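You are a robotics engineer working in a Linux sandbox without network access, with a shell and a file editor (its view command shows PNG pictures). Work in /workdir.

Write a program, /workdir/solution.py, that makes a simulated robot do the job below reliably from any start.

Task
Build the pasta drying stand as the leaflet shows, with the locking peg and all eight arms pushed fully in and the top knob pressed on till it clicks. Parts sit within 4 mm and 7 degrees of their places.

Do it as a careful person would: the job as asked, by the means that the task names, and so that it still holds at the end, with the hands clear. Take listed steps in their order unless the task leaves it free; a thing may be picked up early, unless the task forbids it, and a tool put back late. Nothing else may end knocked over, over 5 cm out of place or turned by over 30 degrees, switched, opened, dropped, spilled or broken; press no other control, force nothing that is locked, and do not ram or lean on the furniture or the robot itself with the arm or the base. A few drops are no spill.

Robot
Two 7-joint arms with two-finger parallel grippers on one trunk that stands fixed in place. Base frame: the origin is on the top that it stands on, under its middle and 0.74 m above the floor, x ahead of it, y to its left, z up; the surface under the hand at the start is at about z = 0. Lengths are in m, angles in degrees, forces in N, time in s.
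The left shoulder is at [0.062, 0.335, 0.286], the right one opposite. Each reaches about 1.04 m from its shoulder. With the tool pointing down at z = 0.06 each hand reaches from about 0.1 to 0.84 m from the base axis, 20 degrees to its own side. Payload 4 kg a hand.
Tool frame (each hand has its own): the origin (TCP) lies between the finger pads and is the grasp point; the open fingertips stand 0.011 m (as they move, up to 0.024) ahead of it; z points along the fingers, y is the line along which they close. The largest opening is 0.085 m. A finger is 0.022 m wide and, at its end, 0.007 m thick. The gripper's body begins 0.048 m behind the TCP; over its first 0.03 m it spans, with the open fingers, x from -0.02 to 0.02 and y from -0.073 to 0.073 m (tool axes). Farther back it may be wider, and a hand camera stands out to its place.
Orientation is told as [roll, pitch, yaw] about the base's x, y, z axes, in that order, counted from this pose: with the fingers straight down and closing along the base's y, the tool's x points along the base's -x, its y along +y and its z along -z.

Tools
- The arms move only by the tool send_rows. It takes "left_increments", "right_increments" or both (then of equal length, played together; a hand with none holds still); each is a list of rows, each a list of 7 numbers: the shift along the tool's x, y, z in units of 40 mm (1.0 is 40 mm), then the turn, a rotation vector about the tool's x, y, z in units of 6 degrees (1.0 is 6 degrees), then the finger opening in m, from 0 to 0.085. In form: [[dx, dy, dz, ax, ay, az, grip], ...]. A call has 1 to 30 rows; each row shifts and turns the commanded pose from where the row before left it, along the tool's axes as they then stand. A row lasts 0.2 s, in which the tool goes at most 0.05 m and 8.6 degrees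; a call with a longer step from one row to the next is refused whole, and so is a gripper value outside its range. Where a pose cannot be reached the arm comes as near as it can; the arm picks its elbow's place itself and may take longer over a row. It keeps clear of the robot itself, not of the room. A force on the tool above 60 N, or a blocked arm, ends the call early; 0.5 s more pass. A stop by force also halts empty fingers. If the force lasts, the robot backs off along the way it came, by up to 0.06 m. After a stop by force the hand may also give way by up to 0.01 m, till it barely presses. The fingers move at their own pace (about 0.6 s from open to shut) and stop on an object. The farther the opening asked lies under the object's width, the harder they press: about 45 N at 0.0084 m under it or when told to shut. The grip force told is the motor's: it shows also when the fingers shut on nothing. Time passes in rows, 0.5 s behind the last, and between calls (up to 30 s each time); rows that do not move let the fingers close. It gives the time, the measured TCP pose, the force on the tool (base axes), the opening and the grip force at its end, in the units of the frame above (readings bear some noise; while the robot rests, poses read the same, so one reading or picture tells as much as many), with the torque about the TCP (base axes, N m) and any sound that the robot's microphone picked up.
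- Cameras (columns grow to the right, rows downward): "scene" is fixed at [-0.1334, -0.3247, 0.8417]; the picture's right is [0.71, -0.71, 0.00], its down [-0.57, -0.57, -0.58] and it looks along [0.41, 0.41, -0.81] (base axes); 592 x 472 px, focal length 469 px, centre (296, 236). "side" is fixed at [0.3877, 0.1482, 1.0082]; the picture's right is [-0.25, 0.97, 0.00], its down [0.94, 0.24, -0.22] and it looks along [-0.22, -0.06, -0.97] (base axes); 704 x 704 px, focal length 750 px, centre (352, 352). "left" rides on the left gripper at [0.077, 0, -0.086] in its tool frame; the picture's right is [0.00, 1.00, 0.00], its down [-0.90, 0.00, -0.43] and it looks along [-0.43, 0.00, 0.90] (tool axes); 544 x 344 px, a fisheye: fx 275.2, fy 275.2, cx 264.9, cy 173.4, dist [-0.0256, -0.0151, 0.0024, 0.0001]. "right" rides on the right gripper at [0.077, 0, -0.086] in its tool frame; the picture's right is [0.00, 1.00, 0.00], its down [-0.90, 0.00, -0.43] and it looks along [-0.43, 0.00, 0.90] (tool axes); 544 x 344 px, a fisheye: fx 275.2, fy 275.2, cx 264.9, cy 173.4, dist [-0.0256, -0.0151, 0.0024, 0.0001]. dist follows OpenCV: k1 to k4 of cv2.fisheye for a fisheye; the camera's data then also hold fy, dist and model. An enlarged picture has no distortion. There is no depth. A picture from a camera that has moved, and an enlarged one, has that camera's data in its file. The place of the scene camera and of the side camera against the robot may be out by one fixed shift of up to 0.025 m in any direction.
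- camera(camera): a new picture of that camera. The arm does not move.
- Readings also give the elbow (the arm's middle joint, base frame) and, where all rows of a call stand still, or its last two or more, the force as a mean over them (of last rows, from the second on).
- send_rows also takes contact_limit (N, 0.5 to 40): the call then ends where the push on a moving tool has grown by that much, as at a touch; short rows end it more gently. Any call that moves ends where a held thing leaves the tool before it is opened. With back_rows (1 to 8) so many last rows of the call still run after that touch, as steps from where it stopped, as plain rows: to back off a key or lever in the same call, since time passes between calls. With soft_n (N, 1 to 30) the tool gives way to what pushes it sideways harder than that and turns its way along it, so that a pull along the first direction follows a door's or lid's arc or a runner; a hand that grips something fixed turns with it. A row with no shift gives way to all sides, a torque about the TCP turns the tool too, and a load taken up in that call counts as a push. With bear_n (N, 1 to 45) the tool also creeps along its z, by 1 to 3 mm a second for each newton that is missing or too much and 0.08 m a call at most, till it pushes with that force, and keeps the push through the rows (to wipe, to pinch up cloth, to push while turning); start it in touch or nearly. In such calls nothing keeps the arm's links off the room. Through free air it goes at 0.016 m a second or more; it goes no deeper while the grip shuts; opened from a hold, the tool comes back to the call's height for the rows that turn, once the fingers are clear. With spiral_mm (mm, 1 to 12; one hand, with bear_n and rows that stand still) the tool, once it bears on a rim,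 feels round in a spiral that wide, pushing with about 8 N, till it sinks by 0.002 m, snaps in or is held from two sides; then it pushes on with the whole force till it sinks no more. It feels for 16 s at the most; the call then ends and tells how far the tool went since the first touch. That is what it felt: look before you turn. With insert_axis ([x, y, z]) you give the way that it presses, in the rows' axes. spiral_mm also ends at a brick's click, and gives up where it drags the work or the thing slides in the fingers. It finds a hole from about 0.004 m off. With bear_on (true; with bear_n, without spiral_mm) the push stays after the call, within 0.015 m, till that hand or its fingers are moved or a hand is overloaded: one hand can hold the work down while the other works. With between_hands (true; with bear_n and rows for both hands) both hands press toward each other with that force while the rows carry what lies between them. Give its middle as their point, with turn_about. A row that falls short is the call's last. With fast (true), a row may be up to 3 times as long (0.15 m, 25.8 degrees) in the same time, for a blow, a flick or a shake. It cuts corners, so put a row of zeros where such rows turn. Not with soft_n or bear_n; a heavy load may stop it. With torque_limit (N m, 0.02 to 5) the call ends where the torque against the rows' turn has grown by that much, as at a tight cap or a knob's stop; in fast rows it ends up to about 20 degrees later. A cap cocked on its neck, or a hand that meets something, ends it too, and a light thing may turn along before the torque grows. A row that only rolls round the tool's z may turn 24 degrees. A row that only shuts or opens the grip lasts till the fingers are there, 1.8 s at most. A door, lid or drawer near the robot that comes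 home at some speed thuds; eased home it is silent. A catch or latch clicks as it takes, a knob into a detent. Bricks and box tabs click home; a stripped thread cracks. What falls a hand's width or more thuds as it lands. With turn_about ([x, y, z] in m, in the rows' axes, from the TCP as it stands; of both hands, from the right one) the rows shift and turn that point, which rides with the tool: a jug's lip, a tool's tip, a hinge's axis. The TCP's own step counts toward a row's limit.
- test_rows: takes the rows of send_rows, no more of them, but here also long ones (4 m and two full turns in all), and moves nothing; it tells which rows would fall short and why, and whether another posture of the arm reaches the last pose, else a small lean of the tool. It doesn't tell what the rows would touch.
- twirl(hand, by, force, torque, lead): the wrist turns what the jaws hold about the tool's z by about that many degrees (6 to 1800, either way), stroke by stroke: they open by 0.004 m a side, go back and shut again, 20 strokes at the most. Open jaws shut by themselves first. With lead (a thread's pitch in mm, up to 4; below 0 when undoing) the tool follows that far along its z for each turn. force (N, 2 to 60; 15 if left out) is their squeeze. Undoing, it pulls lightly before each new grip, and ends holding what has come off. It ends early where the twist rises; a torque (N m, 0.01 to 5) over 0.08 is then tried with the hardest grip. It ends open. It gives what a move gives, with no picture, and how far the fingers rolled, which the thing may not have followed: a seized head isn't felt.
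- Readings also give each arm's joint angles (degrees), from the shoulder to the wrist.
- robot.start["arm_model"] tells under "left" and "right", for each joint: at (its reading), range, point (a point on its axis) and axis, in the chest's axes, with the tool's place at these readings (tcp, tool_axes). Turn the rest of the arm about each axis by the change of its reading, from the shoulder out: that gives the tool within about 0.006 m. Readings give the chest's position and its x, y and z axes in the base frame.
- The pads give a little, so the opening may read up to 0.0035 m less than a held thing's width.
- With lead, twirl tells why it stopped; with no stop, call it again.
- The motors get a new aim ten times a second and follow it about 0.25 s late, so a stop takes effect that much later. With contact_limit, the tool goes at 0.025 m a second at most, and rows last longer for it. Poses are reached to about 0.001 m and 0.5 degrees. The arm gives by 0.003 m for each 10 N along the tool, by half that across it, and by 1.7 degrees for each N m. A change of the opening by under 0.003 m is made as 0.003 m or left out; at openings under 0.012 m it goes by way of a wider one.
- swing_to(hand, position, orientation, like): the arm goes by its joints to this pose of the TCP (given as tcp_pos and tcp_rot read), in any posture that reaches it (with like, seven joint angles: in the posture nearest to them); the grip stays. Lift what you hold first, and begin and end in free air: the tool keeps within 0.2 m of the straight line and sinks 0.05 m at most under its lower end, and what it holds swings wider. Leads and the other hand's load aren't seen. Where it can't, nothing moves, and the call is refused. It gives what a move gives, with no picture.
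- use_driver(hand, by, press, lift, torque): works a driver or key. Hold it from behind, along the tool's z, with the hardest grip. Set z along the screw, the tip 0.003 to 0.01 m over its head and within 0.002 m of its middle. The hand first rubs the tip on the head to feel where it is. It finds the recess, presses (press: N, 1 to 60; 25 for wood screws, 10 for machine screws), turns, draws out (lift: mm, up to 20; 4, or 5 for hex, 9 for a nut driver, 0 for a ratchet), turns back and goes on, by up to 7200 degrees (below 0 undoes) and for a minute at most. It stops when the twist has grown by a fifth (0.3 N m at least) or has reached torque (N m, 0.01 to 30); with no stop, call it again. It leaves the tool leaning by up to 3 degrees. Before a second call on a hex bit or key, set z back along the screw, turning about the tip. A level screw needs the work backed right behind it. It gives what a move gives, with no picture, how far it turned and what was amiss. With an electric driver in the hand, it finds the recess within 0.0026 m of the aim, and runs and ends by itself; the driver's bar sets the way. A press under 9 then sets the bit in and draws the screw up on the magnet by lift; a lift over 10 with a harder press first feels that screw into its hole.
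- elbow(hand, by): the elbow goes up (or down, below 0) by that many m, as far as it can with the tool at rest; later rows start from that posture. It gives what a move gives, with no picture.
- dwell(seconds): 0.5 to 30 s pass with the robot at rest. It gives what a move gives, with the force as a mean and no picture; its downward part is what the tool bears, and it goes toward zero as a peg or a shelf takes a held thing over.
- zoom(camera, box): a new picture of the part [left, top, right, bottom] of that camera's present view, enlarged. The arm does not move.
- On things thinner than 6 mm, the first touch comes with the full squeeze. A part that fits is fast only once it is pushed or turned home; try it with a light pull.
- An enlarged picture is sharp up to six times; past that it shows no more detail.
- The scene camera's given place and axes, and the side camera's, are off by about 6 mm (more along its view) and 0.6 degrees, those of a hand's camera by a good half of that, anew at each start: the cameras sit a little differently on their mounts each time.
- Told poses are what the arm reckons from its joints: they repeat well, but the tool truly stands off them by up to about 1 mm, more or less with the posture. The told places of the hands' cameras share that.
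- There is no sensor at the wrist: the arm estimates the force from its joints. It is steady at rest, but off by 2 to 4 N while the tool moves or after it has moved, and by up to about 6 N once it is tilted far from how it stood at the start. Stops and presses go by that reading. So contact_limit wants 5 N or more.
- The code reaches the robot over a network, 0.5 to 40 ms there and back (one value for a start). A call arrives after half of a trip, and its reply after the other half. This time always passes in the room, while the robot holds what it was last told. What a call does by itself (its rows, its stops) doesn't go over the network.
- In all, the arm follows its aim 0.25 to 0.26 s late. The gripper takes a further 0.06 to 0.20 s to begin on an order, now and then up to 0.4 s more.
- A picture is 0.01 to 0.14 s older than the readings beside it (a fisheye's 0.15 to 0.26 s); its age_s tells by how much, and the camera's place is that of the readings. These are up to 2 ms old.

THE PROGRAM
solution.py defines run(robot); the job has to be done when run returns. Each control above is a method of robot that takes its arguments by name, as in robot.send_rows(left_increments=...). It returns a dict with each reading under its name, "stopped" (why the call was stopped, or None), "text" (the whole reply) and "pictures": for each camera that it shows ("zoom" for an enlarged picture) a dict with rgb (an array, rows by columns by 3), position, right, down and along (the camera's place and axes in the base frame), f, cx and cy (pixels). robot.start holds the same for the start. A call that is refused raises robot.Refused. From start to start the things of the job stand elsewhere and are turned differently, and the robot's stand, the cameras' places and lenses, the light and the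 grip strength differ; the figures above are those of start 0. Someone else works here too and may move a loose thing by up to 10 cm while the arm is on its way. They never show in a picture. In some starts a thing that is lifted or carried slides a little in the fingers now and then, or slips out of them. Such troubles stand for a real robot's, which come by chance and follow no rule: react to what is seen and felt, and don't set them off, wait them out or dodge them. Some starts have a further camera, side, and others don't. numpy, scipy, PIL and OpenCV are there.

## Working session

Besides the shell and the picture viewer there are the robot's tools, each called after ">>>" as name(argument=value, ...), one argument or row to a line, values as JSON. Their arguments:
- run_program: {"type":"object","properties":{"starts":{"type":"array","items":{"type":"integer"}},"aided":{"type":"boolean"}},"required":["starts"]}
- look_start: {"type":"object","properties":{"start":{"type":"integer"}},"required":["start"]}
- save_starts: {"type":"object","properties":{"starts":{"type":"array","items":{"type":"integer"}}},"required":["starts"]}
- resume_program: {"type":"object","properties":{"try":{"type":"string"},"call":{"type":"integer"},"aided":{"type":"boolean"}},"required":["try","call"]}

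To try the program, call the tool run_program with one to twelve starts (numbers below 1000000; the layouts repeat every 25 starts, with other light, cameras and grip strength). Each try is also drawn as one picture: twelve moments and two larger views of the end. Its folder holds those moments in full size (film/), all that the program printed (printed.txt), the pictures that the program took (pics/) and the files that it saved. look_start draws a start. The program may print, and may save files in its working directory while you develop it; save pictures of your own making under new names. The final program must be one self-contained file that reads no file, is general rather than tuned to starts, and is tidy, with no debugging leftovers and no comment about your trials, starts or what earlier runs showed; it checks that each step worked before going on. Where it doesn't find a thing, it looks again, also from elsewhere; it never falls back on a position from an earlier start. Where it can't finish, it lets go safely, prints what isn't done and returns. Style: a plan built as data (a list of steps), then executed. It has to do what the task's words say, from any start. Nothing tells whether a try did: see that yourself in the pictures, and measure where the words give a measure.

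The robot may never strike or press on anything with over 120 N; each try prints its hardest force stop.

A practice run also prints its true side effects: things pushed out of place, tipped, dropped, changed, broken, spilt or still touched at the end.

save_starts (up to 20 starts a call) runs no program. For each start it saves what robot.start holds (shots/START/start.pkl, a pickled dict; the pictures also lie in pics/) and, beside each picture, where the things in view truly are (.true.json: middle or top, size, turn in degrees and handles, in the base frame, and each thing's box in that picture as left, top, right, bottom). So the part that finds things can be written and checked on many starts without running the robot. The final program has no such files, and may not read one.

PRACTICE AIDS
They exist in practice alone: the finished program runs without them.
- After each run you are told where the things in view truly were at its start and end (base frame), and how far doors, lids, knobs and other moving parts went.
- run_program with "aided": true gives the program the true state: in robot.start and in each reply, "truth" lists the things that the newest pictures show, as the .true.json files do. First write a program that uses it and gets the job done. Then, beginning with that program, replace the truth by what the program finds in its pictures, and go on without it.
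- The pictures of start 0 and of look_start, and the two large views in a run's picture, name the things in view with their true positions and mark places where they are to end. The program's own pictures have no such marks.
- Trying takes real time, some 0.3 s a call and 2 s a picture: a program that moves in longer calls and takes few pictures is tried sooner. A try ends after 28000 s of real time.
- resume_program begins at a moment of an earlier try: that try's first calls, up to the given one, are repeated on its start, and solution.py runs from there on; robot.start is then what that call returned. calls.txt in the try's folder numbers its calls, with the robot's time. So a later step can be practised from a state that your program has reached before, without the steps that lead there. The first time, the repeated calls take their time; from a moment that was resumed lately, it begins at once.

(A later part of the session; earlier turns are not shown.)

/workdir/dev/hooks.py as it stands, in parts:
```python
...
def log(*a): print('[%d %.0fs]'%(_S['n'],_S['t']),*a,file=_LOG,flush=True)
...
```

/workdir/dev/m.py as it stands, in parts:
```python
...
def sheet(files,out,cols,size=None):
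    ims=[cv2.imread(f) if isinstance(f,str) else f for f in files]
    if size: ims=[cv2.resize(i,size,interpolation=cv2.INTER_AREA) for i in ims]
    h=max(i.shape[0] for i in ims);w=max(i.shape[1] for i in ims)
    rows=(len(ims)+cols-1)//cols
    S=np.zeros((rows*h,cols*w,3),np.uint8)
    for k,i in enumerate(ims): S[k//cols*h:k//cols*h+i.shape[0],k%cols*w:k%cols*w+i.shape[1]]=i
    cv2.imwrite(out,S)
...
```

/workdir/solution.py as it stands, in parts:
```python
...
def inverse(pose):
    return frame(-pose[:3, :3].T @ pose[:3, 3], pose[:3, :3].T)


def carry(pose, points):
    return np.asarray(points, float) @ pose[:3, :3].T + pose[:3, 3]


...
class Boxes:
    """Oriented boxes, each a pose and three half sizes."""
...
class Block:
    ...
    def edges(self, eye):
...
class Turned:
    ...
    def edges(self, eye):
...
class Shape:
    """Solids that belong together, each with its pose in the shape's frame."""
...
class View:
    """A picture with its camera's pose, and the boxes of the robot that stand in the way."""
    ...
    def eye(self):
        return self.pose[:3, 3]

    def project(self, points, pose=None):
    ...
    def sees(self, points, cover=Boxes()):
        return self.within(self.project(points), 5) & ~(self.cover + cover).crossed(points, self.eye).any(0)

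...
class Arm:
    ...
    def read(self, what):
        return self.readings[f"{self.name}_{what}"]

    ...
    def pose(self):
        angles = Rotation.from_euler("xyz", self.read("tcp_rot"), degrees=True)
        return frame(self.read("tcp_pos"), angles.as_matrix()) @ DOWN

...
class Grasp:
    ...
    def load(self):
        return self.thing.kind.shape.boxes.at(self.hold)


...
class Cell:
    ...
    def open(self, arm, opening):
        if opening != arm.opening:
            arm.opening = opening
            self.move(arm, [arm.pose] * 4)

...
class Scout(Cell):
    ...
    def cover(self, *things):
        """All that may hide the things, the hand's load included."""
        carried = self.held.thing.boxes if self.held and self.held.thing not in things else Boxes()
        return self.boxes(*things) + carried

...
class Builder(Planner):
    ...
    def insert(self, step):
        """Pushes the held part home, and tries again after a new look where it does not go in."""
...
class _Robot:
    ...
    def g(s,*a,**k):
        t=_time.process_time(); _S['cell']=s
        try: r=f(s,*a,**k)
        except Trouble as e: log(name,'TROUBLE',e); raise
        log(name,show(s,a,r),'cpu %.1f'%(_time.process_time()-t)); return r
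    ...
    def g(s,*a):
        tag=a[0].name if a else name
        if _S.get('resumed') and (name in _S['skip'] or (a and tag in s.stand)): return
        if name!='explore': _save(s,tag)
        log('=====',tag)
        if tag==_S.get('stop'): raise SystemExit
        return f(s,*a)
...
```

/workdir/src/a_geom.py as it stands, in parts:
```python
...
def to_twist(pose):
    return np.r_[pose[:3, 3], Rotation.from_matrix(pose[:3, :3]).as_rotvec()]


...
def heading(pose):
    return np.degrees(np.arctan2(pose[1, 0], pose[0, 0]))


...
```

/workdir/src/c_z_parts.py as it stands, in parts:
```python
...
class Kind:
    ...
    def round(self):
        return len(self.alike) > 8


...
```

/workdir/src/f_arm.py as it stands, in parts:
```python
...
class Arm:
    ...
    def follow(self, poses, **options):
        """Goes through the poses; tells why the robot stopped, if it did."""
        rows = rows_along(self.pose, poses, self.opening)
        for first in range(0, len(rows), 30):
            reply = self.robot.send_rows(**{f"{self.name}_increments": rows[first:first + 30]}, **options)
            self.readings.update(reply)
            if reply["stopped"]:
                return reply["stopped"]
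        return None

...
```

>>> run_program(
  starts=[7,8],
  aided=true,
)

```text
start 7: the program ran to its end; ended at 634 s after 310 calls; force stops 0; side effects: pt hub2 is still touched; picture: runs/017_start7/film.png
truly, at the start (base frame, m): marble base middle [0.333, 0.126, 0.034], turned -122.0 degrees; tall post middle [0.39, 0.291, 0.087], turned -104.0 degrees; locking peg middle [0.289, -0.392, 0.021], turned -178.0 degrees; square hub middle [0.163, 0.207, 0.014], turned -68.0 degrees; drying arm middle [0.28, -0.136, 0.021], turned -178.0 degrees; drying arm middle [0.281, -0.168, 0.021], turned -178.0 degrees; drying arm middle [0.281, -0.2, 0.021], turned -178.0 degrees; drying arm middle [0.282, -0.232, 0.021], turned -178.0 degrees; square hub middle [0.234, 0.329, 0.014], turned -97.0 degrees; drying arm middle [0.283, -0.264, 0.021], turned -178.0 degrees; drying arm middle [0.284, -0.296, 0.021], turned -178.0 degrees; drying arm middle [0.285, -0.328, 0.021], turned -178.0 degrees; drying arm middle [0.286, -0.36, 0.021], turned -178.0 degrees; short post middle [0.333, 0.409, 0.043], turned -96.0 degrees; noodle wand middle [0.468, 0.279, 0.062], turned -108.0 degrees; top knob middle [0.303, 0.325, 0.014], turned -94.0 degrees
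truly, at the end (base frame, m): marble base middle [0.333, 0.126, 0.034], turned -122.0 degrees; tall post middle [0.333, 0.127, 0.111], turned 58.0 degrees; locking peg middle [0.309, 0.085, 0.05], turned -120.0 degrees; square hub middle [0.333, 0.127, 0.163], turned -32.0 degrees; drying arm middle [0.291, 0.057, 0.16], turned -122.0 degrees; drying arm middle [0.402, 0.084, 0.16], turned -32.0 degrees; drying arm middle [0.376, 0.196, 0.16], turned 59.0 degrees; drying arm middle [0.264, 0.169, 0.16], turned 148.0 degrees; square hub middle [0.344, 0.087, 0.319], turned 15.0 degrees; drying arm middle [0.283, -0.264, 0.021], turned -178.0 degrees; drying arm middle [0.284, -0.296, 0.021], turned -178.0 degrees; drying arm middle [0.285, -0.328, 0.021], turned -178.0 degrees; drying arm middle [0.286, -0.36, 0.021], turned -178.0 degrees; short post middle [0.333, 0.127, 0.22], turned -122.0 degrees; noodle wand middle [0.327, 0.191, 0.08], turned -136.0 degrees; top knob middle [0.303, 0.325, 0.014], turned -94.0 degrees
upper hub: the stand is not where it was
 "solution.py", line 1495, in insert
    self.bring(step)
    ~~~~~~~~~~^^^^^^
  File "solution.py", line 1605, in g
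    try: r=f(s,*a,**k)
           ~^^^^^^^^^^
  File "solution.py", line 1488, in bring
    self.sight(arm, step)
    ~~~~~~~~~~^^^^^^^^^^^
  File "solution.py", line 1466, in sight
    raise Trouble("the stand is not where it was")
<run_path>.Trouble: the stand is not where it was

calls 310 real 946 cpu 53

start 8: the program ran to its end; ended at 316 s after 134 calls; force stops 0; side effects: none; picture: runs/017_start8/film.png
truly, at the start (base frame, m): marble base middle [0.313, 0.088, 0.034], turned -66.0 degrees; tall post middle [0.391, 0.251, 0.087], turned -69.0 degrees; locking peg middle [0.249, -0.387, 0.021], turned -166.0 degrees; square hub middle [0.198, 0.244, 0.014], turned -125.0 degrees; drying arm middle [0.186, -0.139, 0.021], turned -166.0 degrees; drying arm middle [0.194, -0.17, 0.021], turned -166.0 degrees; drying arm middle [0.201, -0.201, 0.021], turned -166.0 degrees; drying arm middle [0.209, -0.232, 0.021], turned -166.0 degrees; square hub middle [0.222, 0.371, 0.014], turned -97.0 degrees; drying arm middle [0.216, -0.263, 0.021], turned -166.0 degrees; drying arm middle [0.224, -0.294, 0.021], turned -166.0 degrees; drying arm middle [0.232, -0.325, 0.021], turned -166.0 degrees; drying arm middle [0.239, -0.356, 0.021], turned -166.0 degrees; short post middle [0.343, 0.343, 0.043], turned -88.0 degrees; noodle wand middle [0.487, 0.292, 0.062], turned -82.0 degrees; top knob middle [0.294, 0.233, 0.014], turned -103.0 degrees
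truly, at the end (base frame, m): marble base middle [0.313, 0.088, 0.034], turned -66.0 degrees; tall post middle [0.312, 0.087, 0.111], turned 114.0 degrees; locking peg middle [0.249, -0.387, 0.021], turned -166.0 degrees; square hub middle [0.198, 0.244, 0.014], turned -125.0 degrees; drying arm middle [0.186, -0.139, 0.021], turned -166.0 degrees; drying arm middle [0.194, -0.17, 0.021], turned -166.0 degrees; drying arm middle [0.201, -0.201, 0.021], turned -166.0 degrees; drying arm middle [0.209, -0.232, 0.021], turned -166.0 degrees; square hub middle [0.222, 0.371, 0.014], turned -97.0 degrees; drying arm middle [0.216, -0.263, 0.021], turned -166.0 degrees; drying arm middle [0.224, -0.294, 0.021], turned -166.0 degrees; drying arm middle [0.232, -0.325, 0.021], turned -166.0 degrees; drying arm middle [0.239, -0.356, 0.021], turned -166.0 degrees; short post middle [0.343, 0.343, 0.043], turned -88.0 degrees; noodle wand middle [0.255, 0.119, 0.08], turned -95.0 degrees; top knob middle [0.294, 0.233, 0.014], turned -103.0 degrees
locking peg: the locking peg is not where it was
ce)
    ~~~~~~~~~~~~^^^^^^^^
  File "solution.py", line 1385, in pick_up
    self.take(choice.grasp, choice.tool)
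    ~~~~~~~~~^^^^^^^^^^^^^^^^^^^^^^^^^^^
  File "solution.py", line 1605, in g
    try: r=f(s,*a,**k)
           ~^^^^^^^^^^
  File "solution.py", line 1413, in take
    raise Trouble(f"the {thing.kind.name} is not where it was")
<run_path>.Trouble: the locking peg is not where it was

calls 134 real 396 cpu 45
```

```bash
cd /workdir; grep -v "group1 6" runs/017_start7/log.txt | sed -n '1,175p' | cut -c1-200 | grep -v swing_to | sed -E 's/ +/ /g; s/ sd \[[^]]*\]//; s/cpu 0\.[0-9]//; s/send_rows //; s/\{.contact_limit.: ([0-9]+).0\}/cl\1/'
```

```text
[0 0s] ===== explore
[21 58s] measure marble base 1 sup 0.71 d [ 0.6 -0.2 0.8] [-0.1 0.3 -1.5] err [ 1.5 -1.7 2.3] tilt 0
[21 58s] find ('marble base', True, array([334.56, 124.54, 35.5 ]), -121) cpu 3.3
[41 95s] calibrate ('right', (array([ 3.01, -0.9 , -0.41]), array([ 0.15, -0.46, -0.08])), array([333.3, 126.3, 0. ]), np.float64(-121.7)) 
[63 150s] calibrate ('left', (array([-0.53, 2.51, 1.3 ]), array([0.04, 0.14, 0.12])), array([333.36, 125.9 , -0.03]), np.float64(-121.6)) 
[63 150s] find ('leaflet', True, array([536.62, 23.64, 134.6 ]), -1) cpu 3.6
[67 176s] measure group22 1 sup 0.55 d [-1.1 0.6 0.3] [ 0.2 -0.5 -0.9] 
[67 176s] find ('drying arm', True, array([ 280.4 , -136.47, 20.5 ]), -178) cpu 9.5
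[70 188s] measure group3 1 sup 0.76 d [-0.5 1.5 0.2] [ 0.1 -0.1 -4.6] 
[70 188s] find ('noodle wand', True, array([468.43, 279.81, 62. ]), 72) cpu 1.8
[72 193s] measure tall post 1 sup 0.66 d [ 1.2 -0.3 -0.4] [-0.3 -0.1 4.7] err [ 0.3 0.1 -0.9] tilt 0
[73 193s] find_cross_hole (True, 75) 
[73 193s] find ('tall post', True, array([390.73, 291.03, 86.5 ]), 75) cpu 1.8
[75 201s] measure top knob 1 sup 0.81 d [-0.1 0. 0.2] [ 0.2 0. -0. ] err [-0.5 -0.1 0.2] tilt 0
[75 201s] find ('top knob', True, array([302.47, 324.9 , 14. ]), 75) 
[78 214s] measure short post 1 sup 0.77 d [ 3.3 -1.3 0.1] [ 0. -0. -5.7] err [ 0.3 -0.3 0.1] tilt 0
[78 214s] find ('short post', True, array([333.26, 408.72, 43. ]), -6) cpu 1.6
[81 222s] measure hub 1 sup 0.81 d [-0.2 -1.7 -0.3] [ 0.2 -0. 3.1] err [-0.9 -0.3 -0.3] tilt 0
[81 222s] find ('hub', True, array([162.13, 206.69, 14. ]), -158) 
[83 226s] measure hub 1 sup 0.77 d [-1.5 0.8 -0.3] [-0.4 0.2 -6.6] err [-0.1 0.1 -0.3] tilt 0
[83 226s] find ('hub', True, array([233.95, 329.18, 14. ]), 174) 
[83 226s] ===== make_room
[83 226s] plan ('top knob', 'right', array([302., 325., 14.]), 'grip', 1, 'tilt 0', 'cost 1.7', None) cpu 3.3
[83 226s] plan ('upper hub', 'right', array([234., 329., 14.]), 'grip', 0, 'tilt 0', 'cost 0.5', None) cpu 1.3
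[83 226s] plan ('short post', 'left', array([333., 409., 43.]), 'grip', 0, 'tilt 15', 'cost 0.9', None) 
[83 226s] plan ('lower hub', 'right', array([162., 207., 14.]), 'grip', 0, 'tilt 0', 'cost 0.4', None) 
[83 226s] ===== wand
[83 226s] plan ('wand', 'left', array([468., 280., 62.]), 'grip', 0, 'tilt 0', 'cost 0.6', None) 
[88 242s] measure noodle wand 1 sup 0.67 d [-0.5 0.9 0.3] [-0.1 0.2 -0. ] err [ 0.7 -0.1 0.3] tilt 0
[90 245s] left cl12 [0.469, 0.2789, 0.1124] F [-1.2, 0.2, -0.9] op 0.0328 
[91 247s] take ('', '') 
[94 254s] measure group5 1 sup 0.68 d [-0. 0. 0.4] [ 0.2 -0.1 0. ] 
[95 254s] measure marble base 1 sup 0.63 d [0. 0.4 0.1] [-0. -0. 0.1] err [ 0.7 -0.2 1.9] tilt 0
[96 257s] bring ('wand', '') 
[98 257s] measure noodle wand 2 sup 0.74 d [ 1.2 0.5 -0. ] [ 0.1 -1. 0. ] err [ 0.1 -0.7 -0. ] tilt 1
[102 261s] left cl8 [0.3278, 0.1913, 0.1478] F [-0.3, 0.3, -2.3] op 0.0143 
[102 261s] push ('wand', np.True_) 
[103 264s] left cl8 [0.3275, 0.191, 0.1306] F [-2.3, 0.6, 4.6] op 0.0143 
[103 264s] push ('wand', np.True_) 
[103 264s] insert ('wand', '') 
[105 268s] release ('', '') 
[106 268s] measure group5 1 sup 0.68 d [ 0.2 -0.4 0.1] [ 0.2 0.2 -0. ] 
[107 268s] measure marble base 1 sup 0.61 d [-0. 0.1 0.1] [ 0. 0. -0.2] err [ 0.2 -0.4 1.7] tilt 0
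[108 268s] measure noodle wand 1 sup 0.69 d [-0.3 1.3 3.5] [-0.5 -0.2 0.1] err [ 0.7 -1. 3.7] tilt 0
[108 268s] offset ('wand', array([0.38, 1.2 , 3.49]), np.float64(0.5)) 
[108 268s] ===== tall post
[108 268s] plan ('tall post', 'left', array([391., 291., 86.]), 'grip', 0, 'tilt 0', 'cost 0.2', None) 
[111 275s] measure tall post 1 sup 0.82 d [-0.1 1.2 -0.2] [-0. -0.2 0.7] err [-0.5 -0.1 -0.7] tilt 0
[113 279s] left cl12 [0.389, 0.291, 0.1548] F [-1.5, -0.2, 0.7] op 0.0359 
[114 280s] take ('', '') 
[118 291s] measure group5 1 sup 0.61 d [ 0.4 -0.3 -0.1] [ 0.2 -0.2 0.1] 
[119 291s] measure marble base 1 sup 0.51 d [-0. 0. -0.2] [-0.2 -0. 0.1] err [-0. -0.4 1.2] tilt 0
[120 293s] bring ('tall post', '') 
[122 293s] measure tall post 2 sup 0.63 d [-0.1 -0.4 -1.7] [-0.1 0.8 -0.7] err [-0.2 -1. -2.7] tilt 0
[126 298s] left cl8 [0.3339, 0.128, 0.2176] F [-2.5, -0.2, 0.2] op 0.0161 
[126 298s] push ('tall post', np.True_) 
[127 302s] left cl8 [0.3338, 0.1274, 0.1792] F [-1.4, 0.1, -0.4] op 0.0161 
[127 302s] push ('tall post', np.True_) 
[127 302s] insert ('tall post', '') 
[129 306s] release ('', '') 
[130 306s] measure group9 1 sup 0.71 d [ 0.2 -0.4 -0.3] [-0.4 -0.4 0. ] 
[131 306s] measure marble base 1 sup 0.00 d [0. 0. 0.] [0. 0. 0.] err [-0.2 -0.4 1.2] tilt 0
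[131 306s] offset TROUBLE the base is not seen clearly
[131 306s] ===== locking peg
[131 306s] plan ('locking peg', 'right', array([ 287., -392., 20.]), 'grip', 1, 'tilt 15', 'cost 3.7', None) cpu 1.2
[135 319s] measure locking peg 1 sup 0.53 d [-0.5 0.4 -1.7] [0.3 0.3 0. ] err [ 0.1 -0.2 -0.7] tilt 0
[137 323s] right cl12 [0.2855, -0.3971, 0.0396] F [-0.3, -1.6, -0.4] op 0.0185 
[138 324s] take ('', '') 
[143 344s] measure group9 1 sup 0.48 d [-1.4 0.5 -0.5] [-0.1 -0. -0.3] 
[144 344s] measure tall post 1 sup 0.56 d [-0.5 0.9 -0.8] [0.2 0.2 0.4] err [ 0.8 -0.1 -1.8] tilt 0
[145 349s] bring ('locking peg', '') cpu 1.0
[147 349s] measure locking peg 2 sup 0.59 d [-0.2 0.1 -0.4] [-0.1 -0.9 0. ] err [ 0.4 0.6 -1.3] tilt 45
[151 353s] right cl8 [0.2895, 0.0736, 0.0696] F [-0.3, -0.5, -0.7] op 0.0099 
[151 353s] push ('locking peg', np.True_) 
[152 356s] right cl8 [0.2994, 0.0885, 0.07] F [-1.6, -3.6, -1.1] op 0.0099 
[152 356s] push ('locking peg', np.True_) 
[152 356s] insert ('locking peg', '') cpu 1.1
[154 359s] release ('', '') 
[155 359s] measure group9 1 sup 0.51 d [ 0.9 -1.1 0.5] [ 0.3 0.1 -0.4] 
[156 359s] measure tall post 1 sup 0.54 d [-0.8 0.2 -0.7] [-0.2 0.5 -0.1] err [-1.6 -1.2 -0.6] tilt 0
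[157 359s] measure locking peg 1 sup 0.65 d [-1.4 -1. -0.1] [-3.7 5.4 -0. ] err [ 0.2 0.7 -1. ] tilt 30
[157 359s] offset ('locking peg', array([-1.11, -0.88, 0.79]), np.float64(6.0)) 
[157 359s] ===== lower hub
[157 359s] plan ('lower hub', 'right', array([162., 207., 14.]), 'grip', 0, 'tilt 0', 'cost 0.3', None) 
[162 378s] measure hub 1 sup 0.77 d [-0.2 0.2 -1. ] [-0.1 -0.1 -0.2] err [-0.6 -0.4 -1. ] tilt 0
[164 381s] right cl12 [0.1631, 0.2064, 0.0272] F [-1.2, 0.0, -2.5] op 0.078 
[165 383s] take ('', '') 
[168 389s] measure group9 1 sup 0.55 d [-0.2 0.7 -0.3] [ 0. -0.1 -0. ] 
[169 389s] measure tall post 1 sup 0.55 d [ 0.1 -0.4 -0.9] [-0.1 -0.1 0. ] err [-0.2 -0.4 -1.7] tilt 0
[170 391s] bring ('lower hub', '') 
[172 391s] measure hub 2 sup 0.66 d [-0.4 0.2 0.2] [-0.2 1.1 -0.1] err [-0. -0.3 -0.6] tilt 0
[176 396s] right cl8 [0.3345, 0.1274, 0.2169] F [-1.3, 0.2, -1.2] op 0.058 
[176 396s] push ('lower hub', np.True_) 
[177 401s] right cl8 [0.3342, 0.1276, 0.1767] F [-2.0, -2.5, 2.3] op 0.058 
[177 401s] push ('lower hub', np.True_) 
[177 401s] insert ('lower hub', '') 
[179 405s] release ('', '') 
[180 405s] measure group16 1 sup 0.59 d [ 0.8 -0.3 -0.7] [-0.1 -0. 0.6] 
[181 405s] measure tall post 1 sup 0.57 d [-0.5 0.1 0.1] [-0. -0.1 -0.3] err [ 0.6 0.4 -1.1] tilt 0
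[182 405s] measure hub 1 sup 0.74 d [ 0.2 0.1 -0.9] [ 0.1 -0.9 -0.3] err [-0.4 -0.2 -1.6] tilt 0
[182 405s] offset ('lower hub', array([ 0.84, 0.23, -0.98]), np.float64(0.8)) 
[182 405s] ===== lower arm 1
[182 405s] plan ('lower arm 1', 'left', array([ 280., -136., 20.]), 'grip', 0, 'tilt 0', 'cost 0.8', None) cpu 2.0
[187 424s] measure drying arm 1 sup 0.68 d [0.3 0.9 0.3] [ 0.3 0.3 -0. ] err [0.1 0. 0.1] tilt 0
[189 428s] left cl12 [0.2786, -0.1361, 0.0371] F [-2.1, 0.9, 0.2] op 0.0192 
[190 430s] take ('', '') 
[193 436s] measure group16 1 sup 0.61 d [ 0.1 0.3 -0.5] [ 0.2 -0.4 -0.3] 
[194 436s] measure hub 1 sup 0.66 d [-0. 0. 0.] [ 0. -0.3 0.3] err [-0.5 1. -0.5] tilt 0
[195 441s] bring ('lower arm 1', '') 
[197 441s] measure drying arm 2 sup 0.63 d [0.3 0.3 0.9] [ 0.1 -0.2 0. ] err [ 0.3 -0.1 0.2] tilt 1
[201 446s] left cl8 [0.2844, 0.0475, 0.1791] F [-2.6, -0.5, -0.1] op 0.0096 
[201 446s] push ('lower arm 1', np.True_) 
[202 448s] left cl8 [0.2921, 0.0593, 0.1796] F [-3.5, -2.7, 0.9] op 0.0096 
[202 448s] push ('lower arm 1', np.True_) 
[202 448s] insert ('lower arm 1', '') 
[204 452s] release ('', '') 
[205 452s] measure group16 1 sup 0.67 d [-1.5 -1.4 -0.5] [-0. 0.4 0.2] 
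[206 452s] measure hub 1 sup 0.71 d [-0.3 1. 0. ] [-0. 0.1 0.1] err [ 0.6 0.4 -0.5] tilt 0
[207 452s] measure drying arm 1 sup 0.76 d [0.1 0.8 2.5] [ 0.2 2.5 -0. ] err [-0.2 0.3 -0.2] tilt 3
[207 452s] offset ('lower arm 1', array([-0.68, 0.32, 2.35]), np.float64(2.3)) 
[207 452s] ===== lower arm 2
[207 452s] plan ('lower arm 2', 'left', array([ 281., -168., 20.]), 'grip', 0, 'tilt 0', 'cost 0.7', None) cpu 1.7
[209 456s] measure drying arm 1 sup 0.70 d [0.1 0.6 0.7] [0.2 0.3 0. ] err [-0.5 -0.2 -0.1] tilt 0
[211 460s] left cl12 [0.2791, -0.168, 0.0374] F [-1.9, 0.4, 0.5] op 0.0192 
[212 462s] take ('', '') 
[215 470s] measure group16 1 sup 0.60 d [ 1.1 1.3 -0.5] [0.4 0.4 0.1] 
[216 470s] measure hub 1 sup 0.80 d [-0.2 0. 0. ] [-0.2 0. -0.1] err [ 0.3 -0.6 -0.5] tilt 0
[217 476s] bring ('lower arm 2', '') 
[219 476s] measure drying arm 2 sup 0.60 d [ 0.1 0.7 -0.1] [ 0.2 -0.1 -0. ] err [-0.5 -0.1 0.1] tilt 1
[223 480s] left cl8 [0.4139, 0.0766, 0.1788] F [-0.8, -1.5, 0.1] op 0.0096 
[223 480s] push ('lower arm 2', np.True_) 
[224 483s] left cl8 [0.4009, 0.0834, 0.1798] F [2.6, -2.3, 3.3] op 0.0096 
[224 483s] push ('lower arm 2', np.True_) 
[224 483s] insert ('lower arm 2', '') 
[226 486s] release ('', '') 
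[227 486s] measure group16 1 sup 0.59 d [ 0.3 -0.1 0. ] [0.4 0.4 0.3] 
[228 486s] measure hub 1 sup 0.72 d [-0.2 -0.1 -0.1] [ 0.4 -0. -0. ] err [-0.1 -0.6 -0.1] tilt 0
[229 486s] measure drying arm 1 sup 0.78 d [0.1 0.4 2.7] [ 0.3 3.3 -0. ] err [-1.2 -0.3 -0. ] tilt 3
[229 486s] offset ('lower arm 2', array([-0.14, -0.3 , 2.13]), np.float64(3.4)) 
[229 486s] ===== lower arm 3
[229 486s] plan ('lower arm 3', 'left', array([ 282., -200., 20.]), 'grip', 0, 'tilt 0', 'cost 0.9', None) cpu 1.5
[231 493s] measure drying arm 1 sup 0.67 d [0. 1.3 0.1] [ 0.3 0.1 -0. ] err [ 1. 0.4 -0.3] tilt 0
[233 497s] left cl12 [0.2803, -0.2005, 0.0371] F [-1.5, -0.5, -1.0] op 0.0192 
[234 498s] take ('', '') 
[238 510s] measure group16 1 sup 0.67 d [ 0.9 0.5 -0. ] [ 0.3 0. -0. ] 
[239 510s] measure hub 1 sup 0.72 d [ 0. -0.1 0. ] [-0. -0.3 0.2] err [ 0.7 -0.8 0. ] tilt 0
[240 515s] bring ('lower arm 3', '') 
[242 515s] measure drying arm 2 sup 0.68 d [0.6 0.6 0. ] [ 0.2 0.6 -0. ] err [ 0.2 -0.5 0.6] tilt 1
[246 520s] left cl8 [0.3823, 0.2064, 0.1784] F [-1.8, 1.8, -0.7] op 0.0096 
[246 520s] push ('lower arm 3', np.True_) 
[247 522s] left cl8 [0.3753, 0.1942, 0.1791] F [0.4, 4.9, 0.7] op 0.0096 
[247 522s] push ('lower arm 3', np.True_) 
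[247 522s] insert ('lower arm 3', '') 
[249 525s] release ('', '') 
[250 525s] measure group16 1 sup 0.62 d [-1. 0.2 -0.1] [-0.1 -0.1 -0.1] 
[251 525s] measure hub 1 sup 0.73 d [ 0.2 -0.2 -0.4] [ 0. -0.1 0.1] err [ 1. -1.4 -0.4] tilt 0
[252 525s] measure drying arm 1 sup 0.77 d [0.2 0.8 2.2] [-0.4 1.4 -0.1] err [ 0.8 -0.7 1.5] tilt 3
[252 525s] offset ('lower arm 3', array([-1.09, -0.07, 2.31]), np.float64(1.6)) 
[252 525s] ===== lower arm 4
[252 525s] plan ('lower arm 4', 'left', array([ 283., -232., 20.]), 'grip', 0, 'tilt 10', 'cost 1.3', None) cpu 2.2
[255 536s] measure drying arm 1 sup 0.74 d [0.1 0.9 0.1] [ 0.3 0.2 -0. ] err [ 0.9 0.1 -0.2] tilt 0
[257 540s] left cl12 [0.2852, -0.2316, 0.0364] F [-2.1, 0.2, 1.0] op 0.0192 
[258 542s] take ('', '') 
[261 550s] measure group16 1 sup 0.69 d [-0.8 0.3 0.2] [0.4 0.2 0. ] 
[262 550s] measure hub 1 sup 0.80 d [-0.4 -0.1 -0.1] [-0.2 -0. 0.1] err [ 0.5 -0.4 0.2] tilt 0
[264 558s] bring ('lower arm 4', '') 
[266 558s] measure drying arm 2 sup 0.70 d [-0.6 0.4 0.3] [ 0.1 -0.5 -0. ] err [ 0.3 0.4 -0.2] tilt 15
```

```bash
cd /workdir && cat > dev/lg.sh <<'EOF'
# usage: lg.sh RUNDIRGLOB FROM_PATTERN [N]
grep -v "group1 6" /workdir/runs/$1*/log.txt | grep -v swing_to | sed -n "/$2/,\$p" | head -${3:-60} | cut -c1-220 | sed -E 's/ +/ /g; s/ sd \[[^]]*\]//; s/cpu 0\.[0-9]//; s/send_rows //; s/\{.contact_limit.: ([0-9]+).0\}/cl\1/; s/\[ /[/g; s/np\.//g; s/array//g; s/measure //; s/^\[([0-9]+) [0-9]+s\]/\1/' | grep -v -E "^[0-9]+ (take|bring|insert|release) \(|push \(.*True"
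EOF
sh dev/lg.sh 017_start7 "264 558" 42; sh dev/lg.sh 017_start8 "===== locking" 5; grep -E "calibrate|group22" runs/017_start8/log.txt; ls runs/017_start7/pics | tail -3;  ls runs/017_start8/pics | tail -3
```

```text
266 drying arm 2 sup 0.70 d [-0.6 0.4 0.3] [0.1 -0.5 -0. ] err [0.3 0.4 -0.2] tilt 15
270 left cl8 [0.2556, 0.1687, 0.1788] F [-2.6, 0.7, 0.1] op 0.0096 
271 left cl8 [0.2667, 0.1619, 0.1797] F [-6.6, 3.0, 3.3] op 0.0096 
274 group16 1 sup 0.63 d [-0.3 -0.8 -0.2] [0.3 0.2 -0.2] 
275 hub 1 sup 0.77 d [-0.3 0.2 -0.3] [-0.1 -0. 0.2] err [1.3 0.1 -0.3] tilt 0
276 drying arm 1 sup 0.81 d [0.2 -0. 2. ] [-0. 2.5 -0. ] err [0.9 0. -0.1] tilt 14
276 offset ('lower arm 4', ([-0.18, 0.49, 2.23]), float64(5.0)) 
276 ===== short post
276 plan ('short post', 'left', ([333., 409., 43.]), 'grip', 0, 'tilt 15', 'cost 0.9', None) 
280 short post 1 sup 0.60 d [0.8 0.2 -0.5] [-0.3 0.5 0.4] err [-1. -0.6 -0.5] tilt 0
282 left cl12 [0.3364, 0.4087, 0.045] F [-1.1, -0.2, 0.8] op 0.052 
286 group16 1 sup 0.64 d [0.4 -1.1 -1. ] [-0. 0.3 0.1] 
287 tall post 1 sup 0.66 d [0. 0.3 0.1] [-0.2 -0.1 0. ] err [0.3 -0.1 -1. ] tilt 0
290 short post 2 sup 0.69 d [-0.6 0.3 -0. ] [-0.1 0.6 0.4] err [-1.1 -0.4 -0.8] tilt 1
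294 left cl8 [0.3367, 0.1243, 0.2354] F [-1.6, 0.2, 0.5] op 0.0341 
295 left cl8 [0.3371, 0.1238, 0.2226] F [-2.2, 0.7, 4.7] op 0.0341 
298 group19 1 sup 0.47 d [1.1 -0.1 -3.7] [-0.3 -0.2 1.7] 
299 tall post 1 sup 0.00 d [0. 0. 0.] [-0. 0. 0.] err [-0.1 -0.9 -1.6] tilt 0
299 offset TROUBLE the tall post is not seen clearly
299 ===== upper hub
299 plan ('upper hub', 'right', ([234., 329., 14.]), 'grip', 0, 'tilt 0', 'cost 0.5', None) cpu 1.1
303 hub 1 sup 0.76 d [0.5 0.4 -1.2] [-0.1 -0.1 -0.3] err [-0.6 -0.2 -1.2] tilt 0
305 right cl12 [0.2333, 0.3285, 0.0275] F [-1.4, -0.6, -2.3] op 0.0785 
310 group19 1 sup 0.12 d [-0.6 3.8 0.9] [-0. 0. -2.9] 
310 bring TROUBLE the stand is not where it was
310 insert TROUBLE the stand is not where it was
310 Traceback (most recent call last):
 File "solution.py", line 1645, in run
 try: _run(r)
 ~~~~^^^
129 ===== locking peg
129 plan ('locking peg', 'right', ([244., -391., 20.]), 'grip', 2, 'tilt 25', 'cost 7.9', ([0.4 , -0.09, 0. ])) cpu 10.2
134 locking peg 1 sup 0.33 d [-1. 5.5 2.7] [0.1 -0. -0. ] err [-8.9 0.4 -0.1] tilt 0
134 take TROUBLE the locking peg is not where it was
134 Traceback (most recent call last):
[41 91s] calibrate ('right', (array([ 4.08,  4.52, -0.84]), array([0.35, 0.26, 0.09])), array([309.77,  83.71,  -0.01]), np.float64(-66.1)) cpu 0.7
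[62 140s] calibrate ('left', (array([-1.35,  8.42, -5.96]), array([-0.03,  0.12, -0.04])), array([312.68,  86.85,  -0.03]), np.float64(-65.7)) cpu 0.8
[66 165s]   measure group22 1 sup 0.65 d [-3.8 -0.9  0.6] [ 0.1 -0.7 -1.5] sd [0.4 0.4 0.3] 
343_zoom.png
351_zoom.json
351_zoom.png
156_zoom.png
162_zoom.json
162_zoom.png
```

View /workdir/runs/017_start7/film.png

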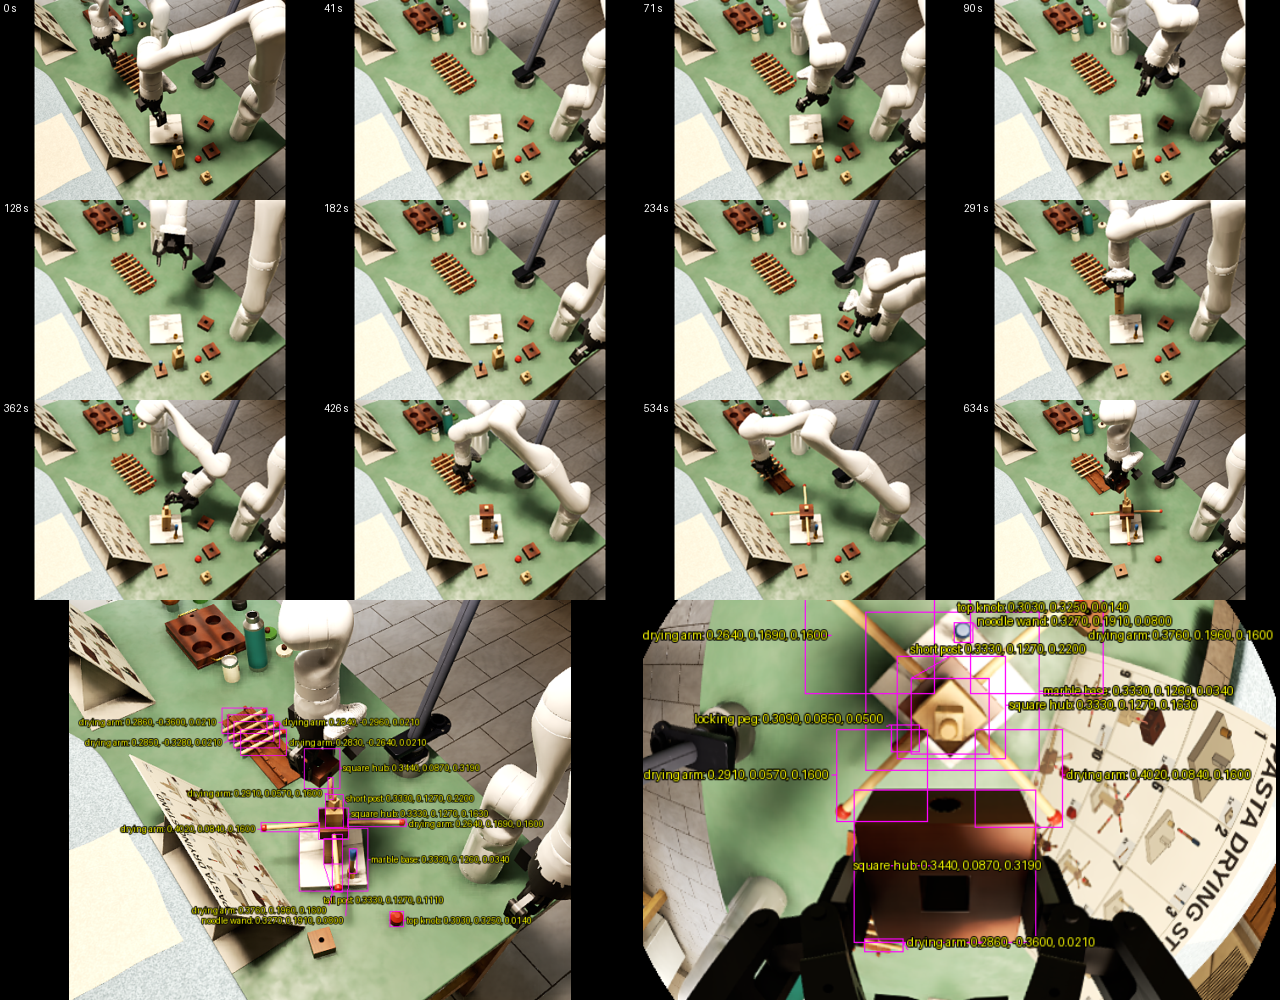

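```bash
cd /workdir && cat > dev/replay.py <<'EOF'
import sys,pickle,glob,os,time,types; sys.path.insert(0,'/workdir/dev')
import numpy as np,cv2
from m import sheet
np.set_printoptions(precision=2,suppress=True,linewidth=190)
class End(BaseException): pass
def _fat(d):
    d=dict(d); d['pictures']={k:dict(p,rgb=cv2.imdecode(p['rgb'],1)) for k,p in d['pictures'].items()}; return d
class Fake:
    class Refused(Exception): pass
    def __init__(s,run): s.f=open(run+'/replies.pkl','rb'); s.start=_fat(pickle.load(s.f))
    def __getattr__(s,name):
        def call(**kw):
            try: n,k,r=pickle.load(s.f)
            except EOFError: raise SystemExit
            if n!=name: print('DIVERGED',n,name); raise SystemExit
            if isinstance(r,str): raise s.Refused(r)
            return _fat(r)
        return call
def record(tag):
    """re-runs a run's own program on its replies; caches the plain data of every measure/match call"""
    run=glob.glob(f'/workdir/runs/{tag}*')[0]; cache='/tmp/rec_%s.pkl'%os.path.basename(run)
    if os.path.exists(cache): return pickle.load(open(cache,'rb'))
    os.makedirs('/tmp/rp',exist_ok=True); os.chdir('/tmp/rp')
    m=types.ModuleType('sol'); sys.modules['sol']=m; g=m.__dict__; exec(compile(open(run+'/solution.py').read(),'sol','exec'),g)
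    rec=[]; inner=g['measure']; mt=g['match']; depth=[0]
    kinds=g['_KINDS']
    def members(shape):
        for k in kinds:
            if k.shape is shape: return [(k.name,np.eye(4))]
        return [(k.name,p@np.linalg.inv(s.pose)) for s,p in shape.solids for k in kinds if k.shape.solids[0][0] is s]
    def vw(v): return dict(rgb=v.rgb,pose=v.pose,cover=(v.cover.poses,v.cover.halves),f=v.focal,c=v.centre,fish=v.fisheye)
    def add(views,shape,pose,prior,cover,out,sup,kind):
        c=g['_S']['cell']
        rec.append(dict(n=g['_S']['n'],kind=kind,views=[vw(v) for v in views],members=members(shape),pose=pose,prior=prior,cover=(cover.poses,cover.halves),out=out,sup=sup,truth=g['_S']['truth'],
          tools=c and [a.pose for a in c.arms],mounts=c and [a.mount for a in c.arms],lens=c and [a.lens.pose for a in c.arms],held=bool(c and c.held),stand=c and {n:(t.kind.name,t.pose) for n,t in c.stand.items()}))
    def measure(views,shape,pose,prior,cover=g['Boxes']()):
        depth[0]=1; out=inner(views,shape,pose,prior,cover); depth[0]=0; add(views,shape,pose,prior,cover,out[0],out[2],'measure'); return out
    def match(view,shape,pose,prior,cover=g['Boxes']()):
        out=mt(view,shape,pose,prior,cover)
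        if not depth[0]: add([view],shape,pose,prior,cover,pose@g['from_twist'](out.twist),out.support,'match')
        return out
    g['measure'],g['match']=measure,match
    g['run'](Fake(run)); pickle.dump(rec,open(cache,'wb')); return rec
EOF
cat >> dev/base.py <<'EOF'
from replay import record
KINDS={k.name:k for k in list(globals().values()) if isinstance(k,Kind)}
def thaw(r):
    vs=[View(dict(rgb=v['rgb'],f=v['f'][0],fy=v['f'][1],cx=v['c'][0],cy=v['c'][1],dist=v['fish'],model='fisheye' if v['fish'] is not None else None),v['pose'],Boxes(*v['cover'])) for v in r['views']]
    sh=KINDS[r['members'][0][0]].shape if len(r['members'])==1 and np.allclose(r['members'][0][1],np.eye(4)) else Shape(members=[(KINDS[n].shape,p) for n,p in r['members']])
    return vs,sh,Boxes(*r['cover'])
def picture(r,k=0,size=None):
    vs,sh,cov=thaw(r); v=vs[k]; im=np.ascontiguousarray(v.rgb[:,:,::-1])
    for p,col in((r['pose'],(255,0,255)),(r['out'],(255,255,0))):
        pts=carry(p,sh.edges(carry(inverse(p),v.eye))[0]); pts=pts[v.sees(pts,cov)]
        for u in v.project(pts): cv2.circle(im,tuple(((u-.5)*16).astype(int).tolist()),20 if col[1] else 12,col,-1,cv2.LINE_AA,4)
    cv2.putText(im,'%d %s %.2f'%(r['n'],r['members'][-1][0],r['sup']),(4,16),0,.55,(0,255,255),1); return im
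EOF
cat > dev/show.py <<'EOF'
# usage: show.py RUN n n n-m ...   (magenta: guess, cyan: fit)
from base import *
rec=record(sys.argv[1]); want=set()
for a in sys.argv[2:]:
    x=list(map(int,a.split('-'))); want|=set(range(x[0],x[-1]+1))
ims=[picture(r,k) for r in rec if r['n'] in want for k in range(len(r['views'])) if len(r['views'])<5]
sheet(ims,'/tmp/a.png',3 if len(ims)<7 else 4,size=None if len(ims)<7 else (440,440))
EOF
cd dev; python3 show.py 017_start7 298 299 310 197 207 | tail -1; grep -h "drying arm" ../runs/01[0-3]_start1/printed.txt | tail -12
```

```text
calls 310 real 61 cpu 63
     drying arm [0.36, 0.025, 0.163] -86.0 0 [0.155, 0.17]
     drying arm [0.36, 0.025, 0.163] -86.0 0 [0.155, 0.171]
     drying arm [0.36, 0.026, 0.163] -86.0 0 [0.156, 0.171]
     drying arm [0.36, 0.026, 0.164] -86.0 0 [0.156, 0.171]
     drying arm [0.361, 0.026, 0.164] -86.0 0 [0.156, 0.171]
     drying arm [0.361, 0.027, 0.164] -86.0 0 [0.156, 0.171]
     drying arm [0.361, 0.027, 0.164] -86.0 1 [0.156, 0.172]
     drying arm [0.361, 0.025, 0.161] -86.0 3 [0.15, 0.172]
     drying arm [0.361, 0.033, 0.167] -86.0 0 [0.159, 0.174]
     drying arm [0.36, 0.026, 0.16] -86.0 3 [0.148, 0.171]
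```

View /tmp/a.png

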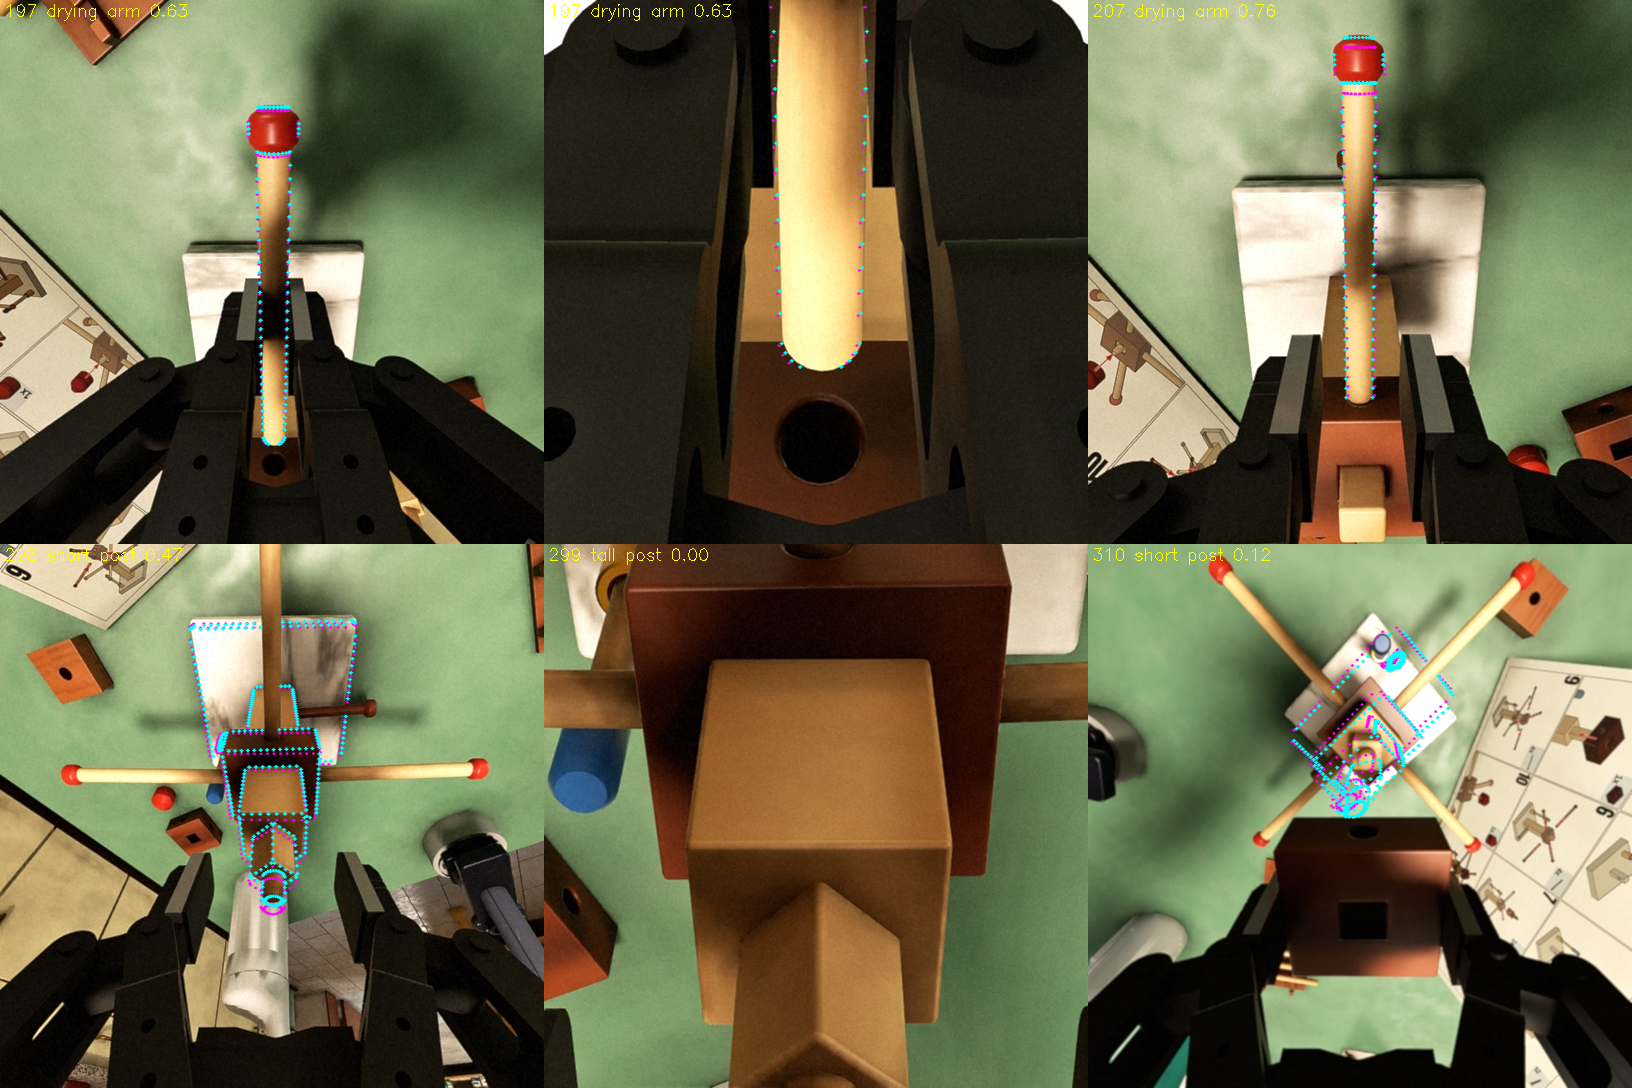

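```bash
cd /workdir/dev && cat > t_c8.py <<'EOF'
from base import *
for tag in sys.argv[1:]:
  rec=record(tag); ims=[]
  for r in rec:
    if r['kind']=='match' or r['n']<24:
        v=r['views'][0]; d=to_twist(inverse(r['pose'])@r['out'])
        print(r['n'],'sup %.2f'%r['sup'],'eye',(v['pose'][:3,3]*1e3).round(),'head %.0f'%heading(v['pose']),'guess',r['pose'][:3,3]*1e3,'d',d[:3]*1e3,np.degrees(d[3:]))
        ims.append(picture(r))
  print(np.linalg.det(rec[-1]['pose'][:3,:3]))
sheet(ims,'/tmp/a.png',6,size=(300,300))
EOF
python3 t_c8.py 017_start8; python3 -c "
from base import *
print([round(np.linalg.det(r['pose'][:3,:3]),5) for r in record('017_start7') if len(r['members'])>2 and r['n']>240])"
```

```text
locking peg: the locking peg is not where it was
Traceback (most recent call last):
  File "sol", line 1645, in run
  File "sol", line 1566, in run
  File "sol", line 1636, in g
  File "sol", line 1545, in carry_out
  File "sol", line 1368, in fetch
  File "sol", line 1385, in pick_up
  File "sol", line 1605, in g
  File "sol", line 1413, in take
sol.Trouble: the locking peg is not where it was

calls 134 real 57 cpu 58
21 sup 0.46 eye [330.  -3. 319.] head -150 guess [315.   82.5   0. ] d [ 1.75  0.15 -3.11] [ 0.8  -0.74 -0.59]
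25 sup 0.60 eye [ 281. -527.  446.] head 180 guess [315.88  80.98   0.  ] d [ 2.63 -1.64  3.13] [-0.02  0.21 -0.3 ]
27 sup 0.66 eye [367.  28. 445.] head -135 guess [315.95  77.19   0.  ] d [-11.06   4.34  -3.92] [ 0.25  0.31 -0.2 ]
29 sup 0.70 eye [388.  72. 323.] head -90 guess [305.38  82.37  -0.01] d [5.02 2.14 0.2 ] [ 0.08 -0.01 -0.06]
33 sup 0.39 eye [279.  39. 471.] head -45 guess [309.77  83.71  -0.01] d [ 2.24  2.1  -1.01] [ 0.13 -0.11 -0.04]
35 sup 0.31 eye [319. 154. 324.] head 0 guess [309.77  83.71  -0.01] d [2.12 3.84 0.23] [0.15 0.12 0.05]
37 sup 0.25 eye [216. 185. 426.] head 45 guess [309.77  83.71  -0.01] d [-2.09  4.02  0.32] [0.07 0.08 0.01]
39 sup 0.29 eye [242.  85. 324.] head 90 guess [309.77  83.71  -0.01] d [-4.84  1.99  0.  ] [-0.08  0.04 -0.  ]
41 sup 0.23 eye [211. -21. 425.] head 135 guess [309.77  83.71  -0.01] d [3.93 4.02 0.65] [ 0.19 -0.03  0.02]
46 sup 0.60 eye [203. 191. 419.] head 45 guess [309.77  83.71  -0.01] d [-4.36  3.62 -9.97] [-0.03  0.05  0.28]
48 sup 0.34 eye [306. 161. 327.] head -0 guess [309.89  84.06  -0.04] d [-0.59  0.35 -0.38] [0.07 0.03 0.1 ]
52 sup 0.63 eye [269.  49. 476.] head -45 guess [309.89  84.06  -0.04] d [-5.7   2.58 -0.04] [-0.1   0.54  0.12]
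54 sup 0.67 eye [386.  87. 329.] head -89 guess [312.16  85.71   0.01] d [-2.01  1.18  0.1 ] [-0.09 -0.05  0.07]
56 sup 0.66 eye [365.  31. 453.] head -135 guess [312.72  86.53  -0.03] d [-0.64  0.24  0.05] [0.04 0.02 0.04]
58 sup 0.62 eye [206. -24. 429.] head 135 guess [312.79  86.72  -0.03] d [-0.18 -0.07  0.11] [ 0.03 -0.03  0.02]
60 sup 0.68 eye [311. 138. 334.] head -180 guess [312.73  86.78  -0.03] d [-0.26 -0.08  0.04] [0.01 0.06 0.  ]
62 sup 0.63 eye [233.  82. 327.] head 90 guess [312.7   86.82  -0.03] d [-0.25 -0.09  0.22] [-0.    0.03  0.03]
1.0000000000000002
[np.float64(1.0), np.float64(0.99998), np.float64(0.99988), np.float64(0.99931), np.float64(0.99584), np.float64(0.97531)]
```

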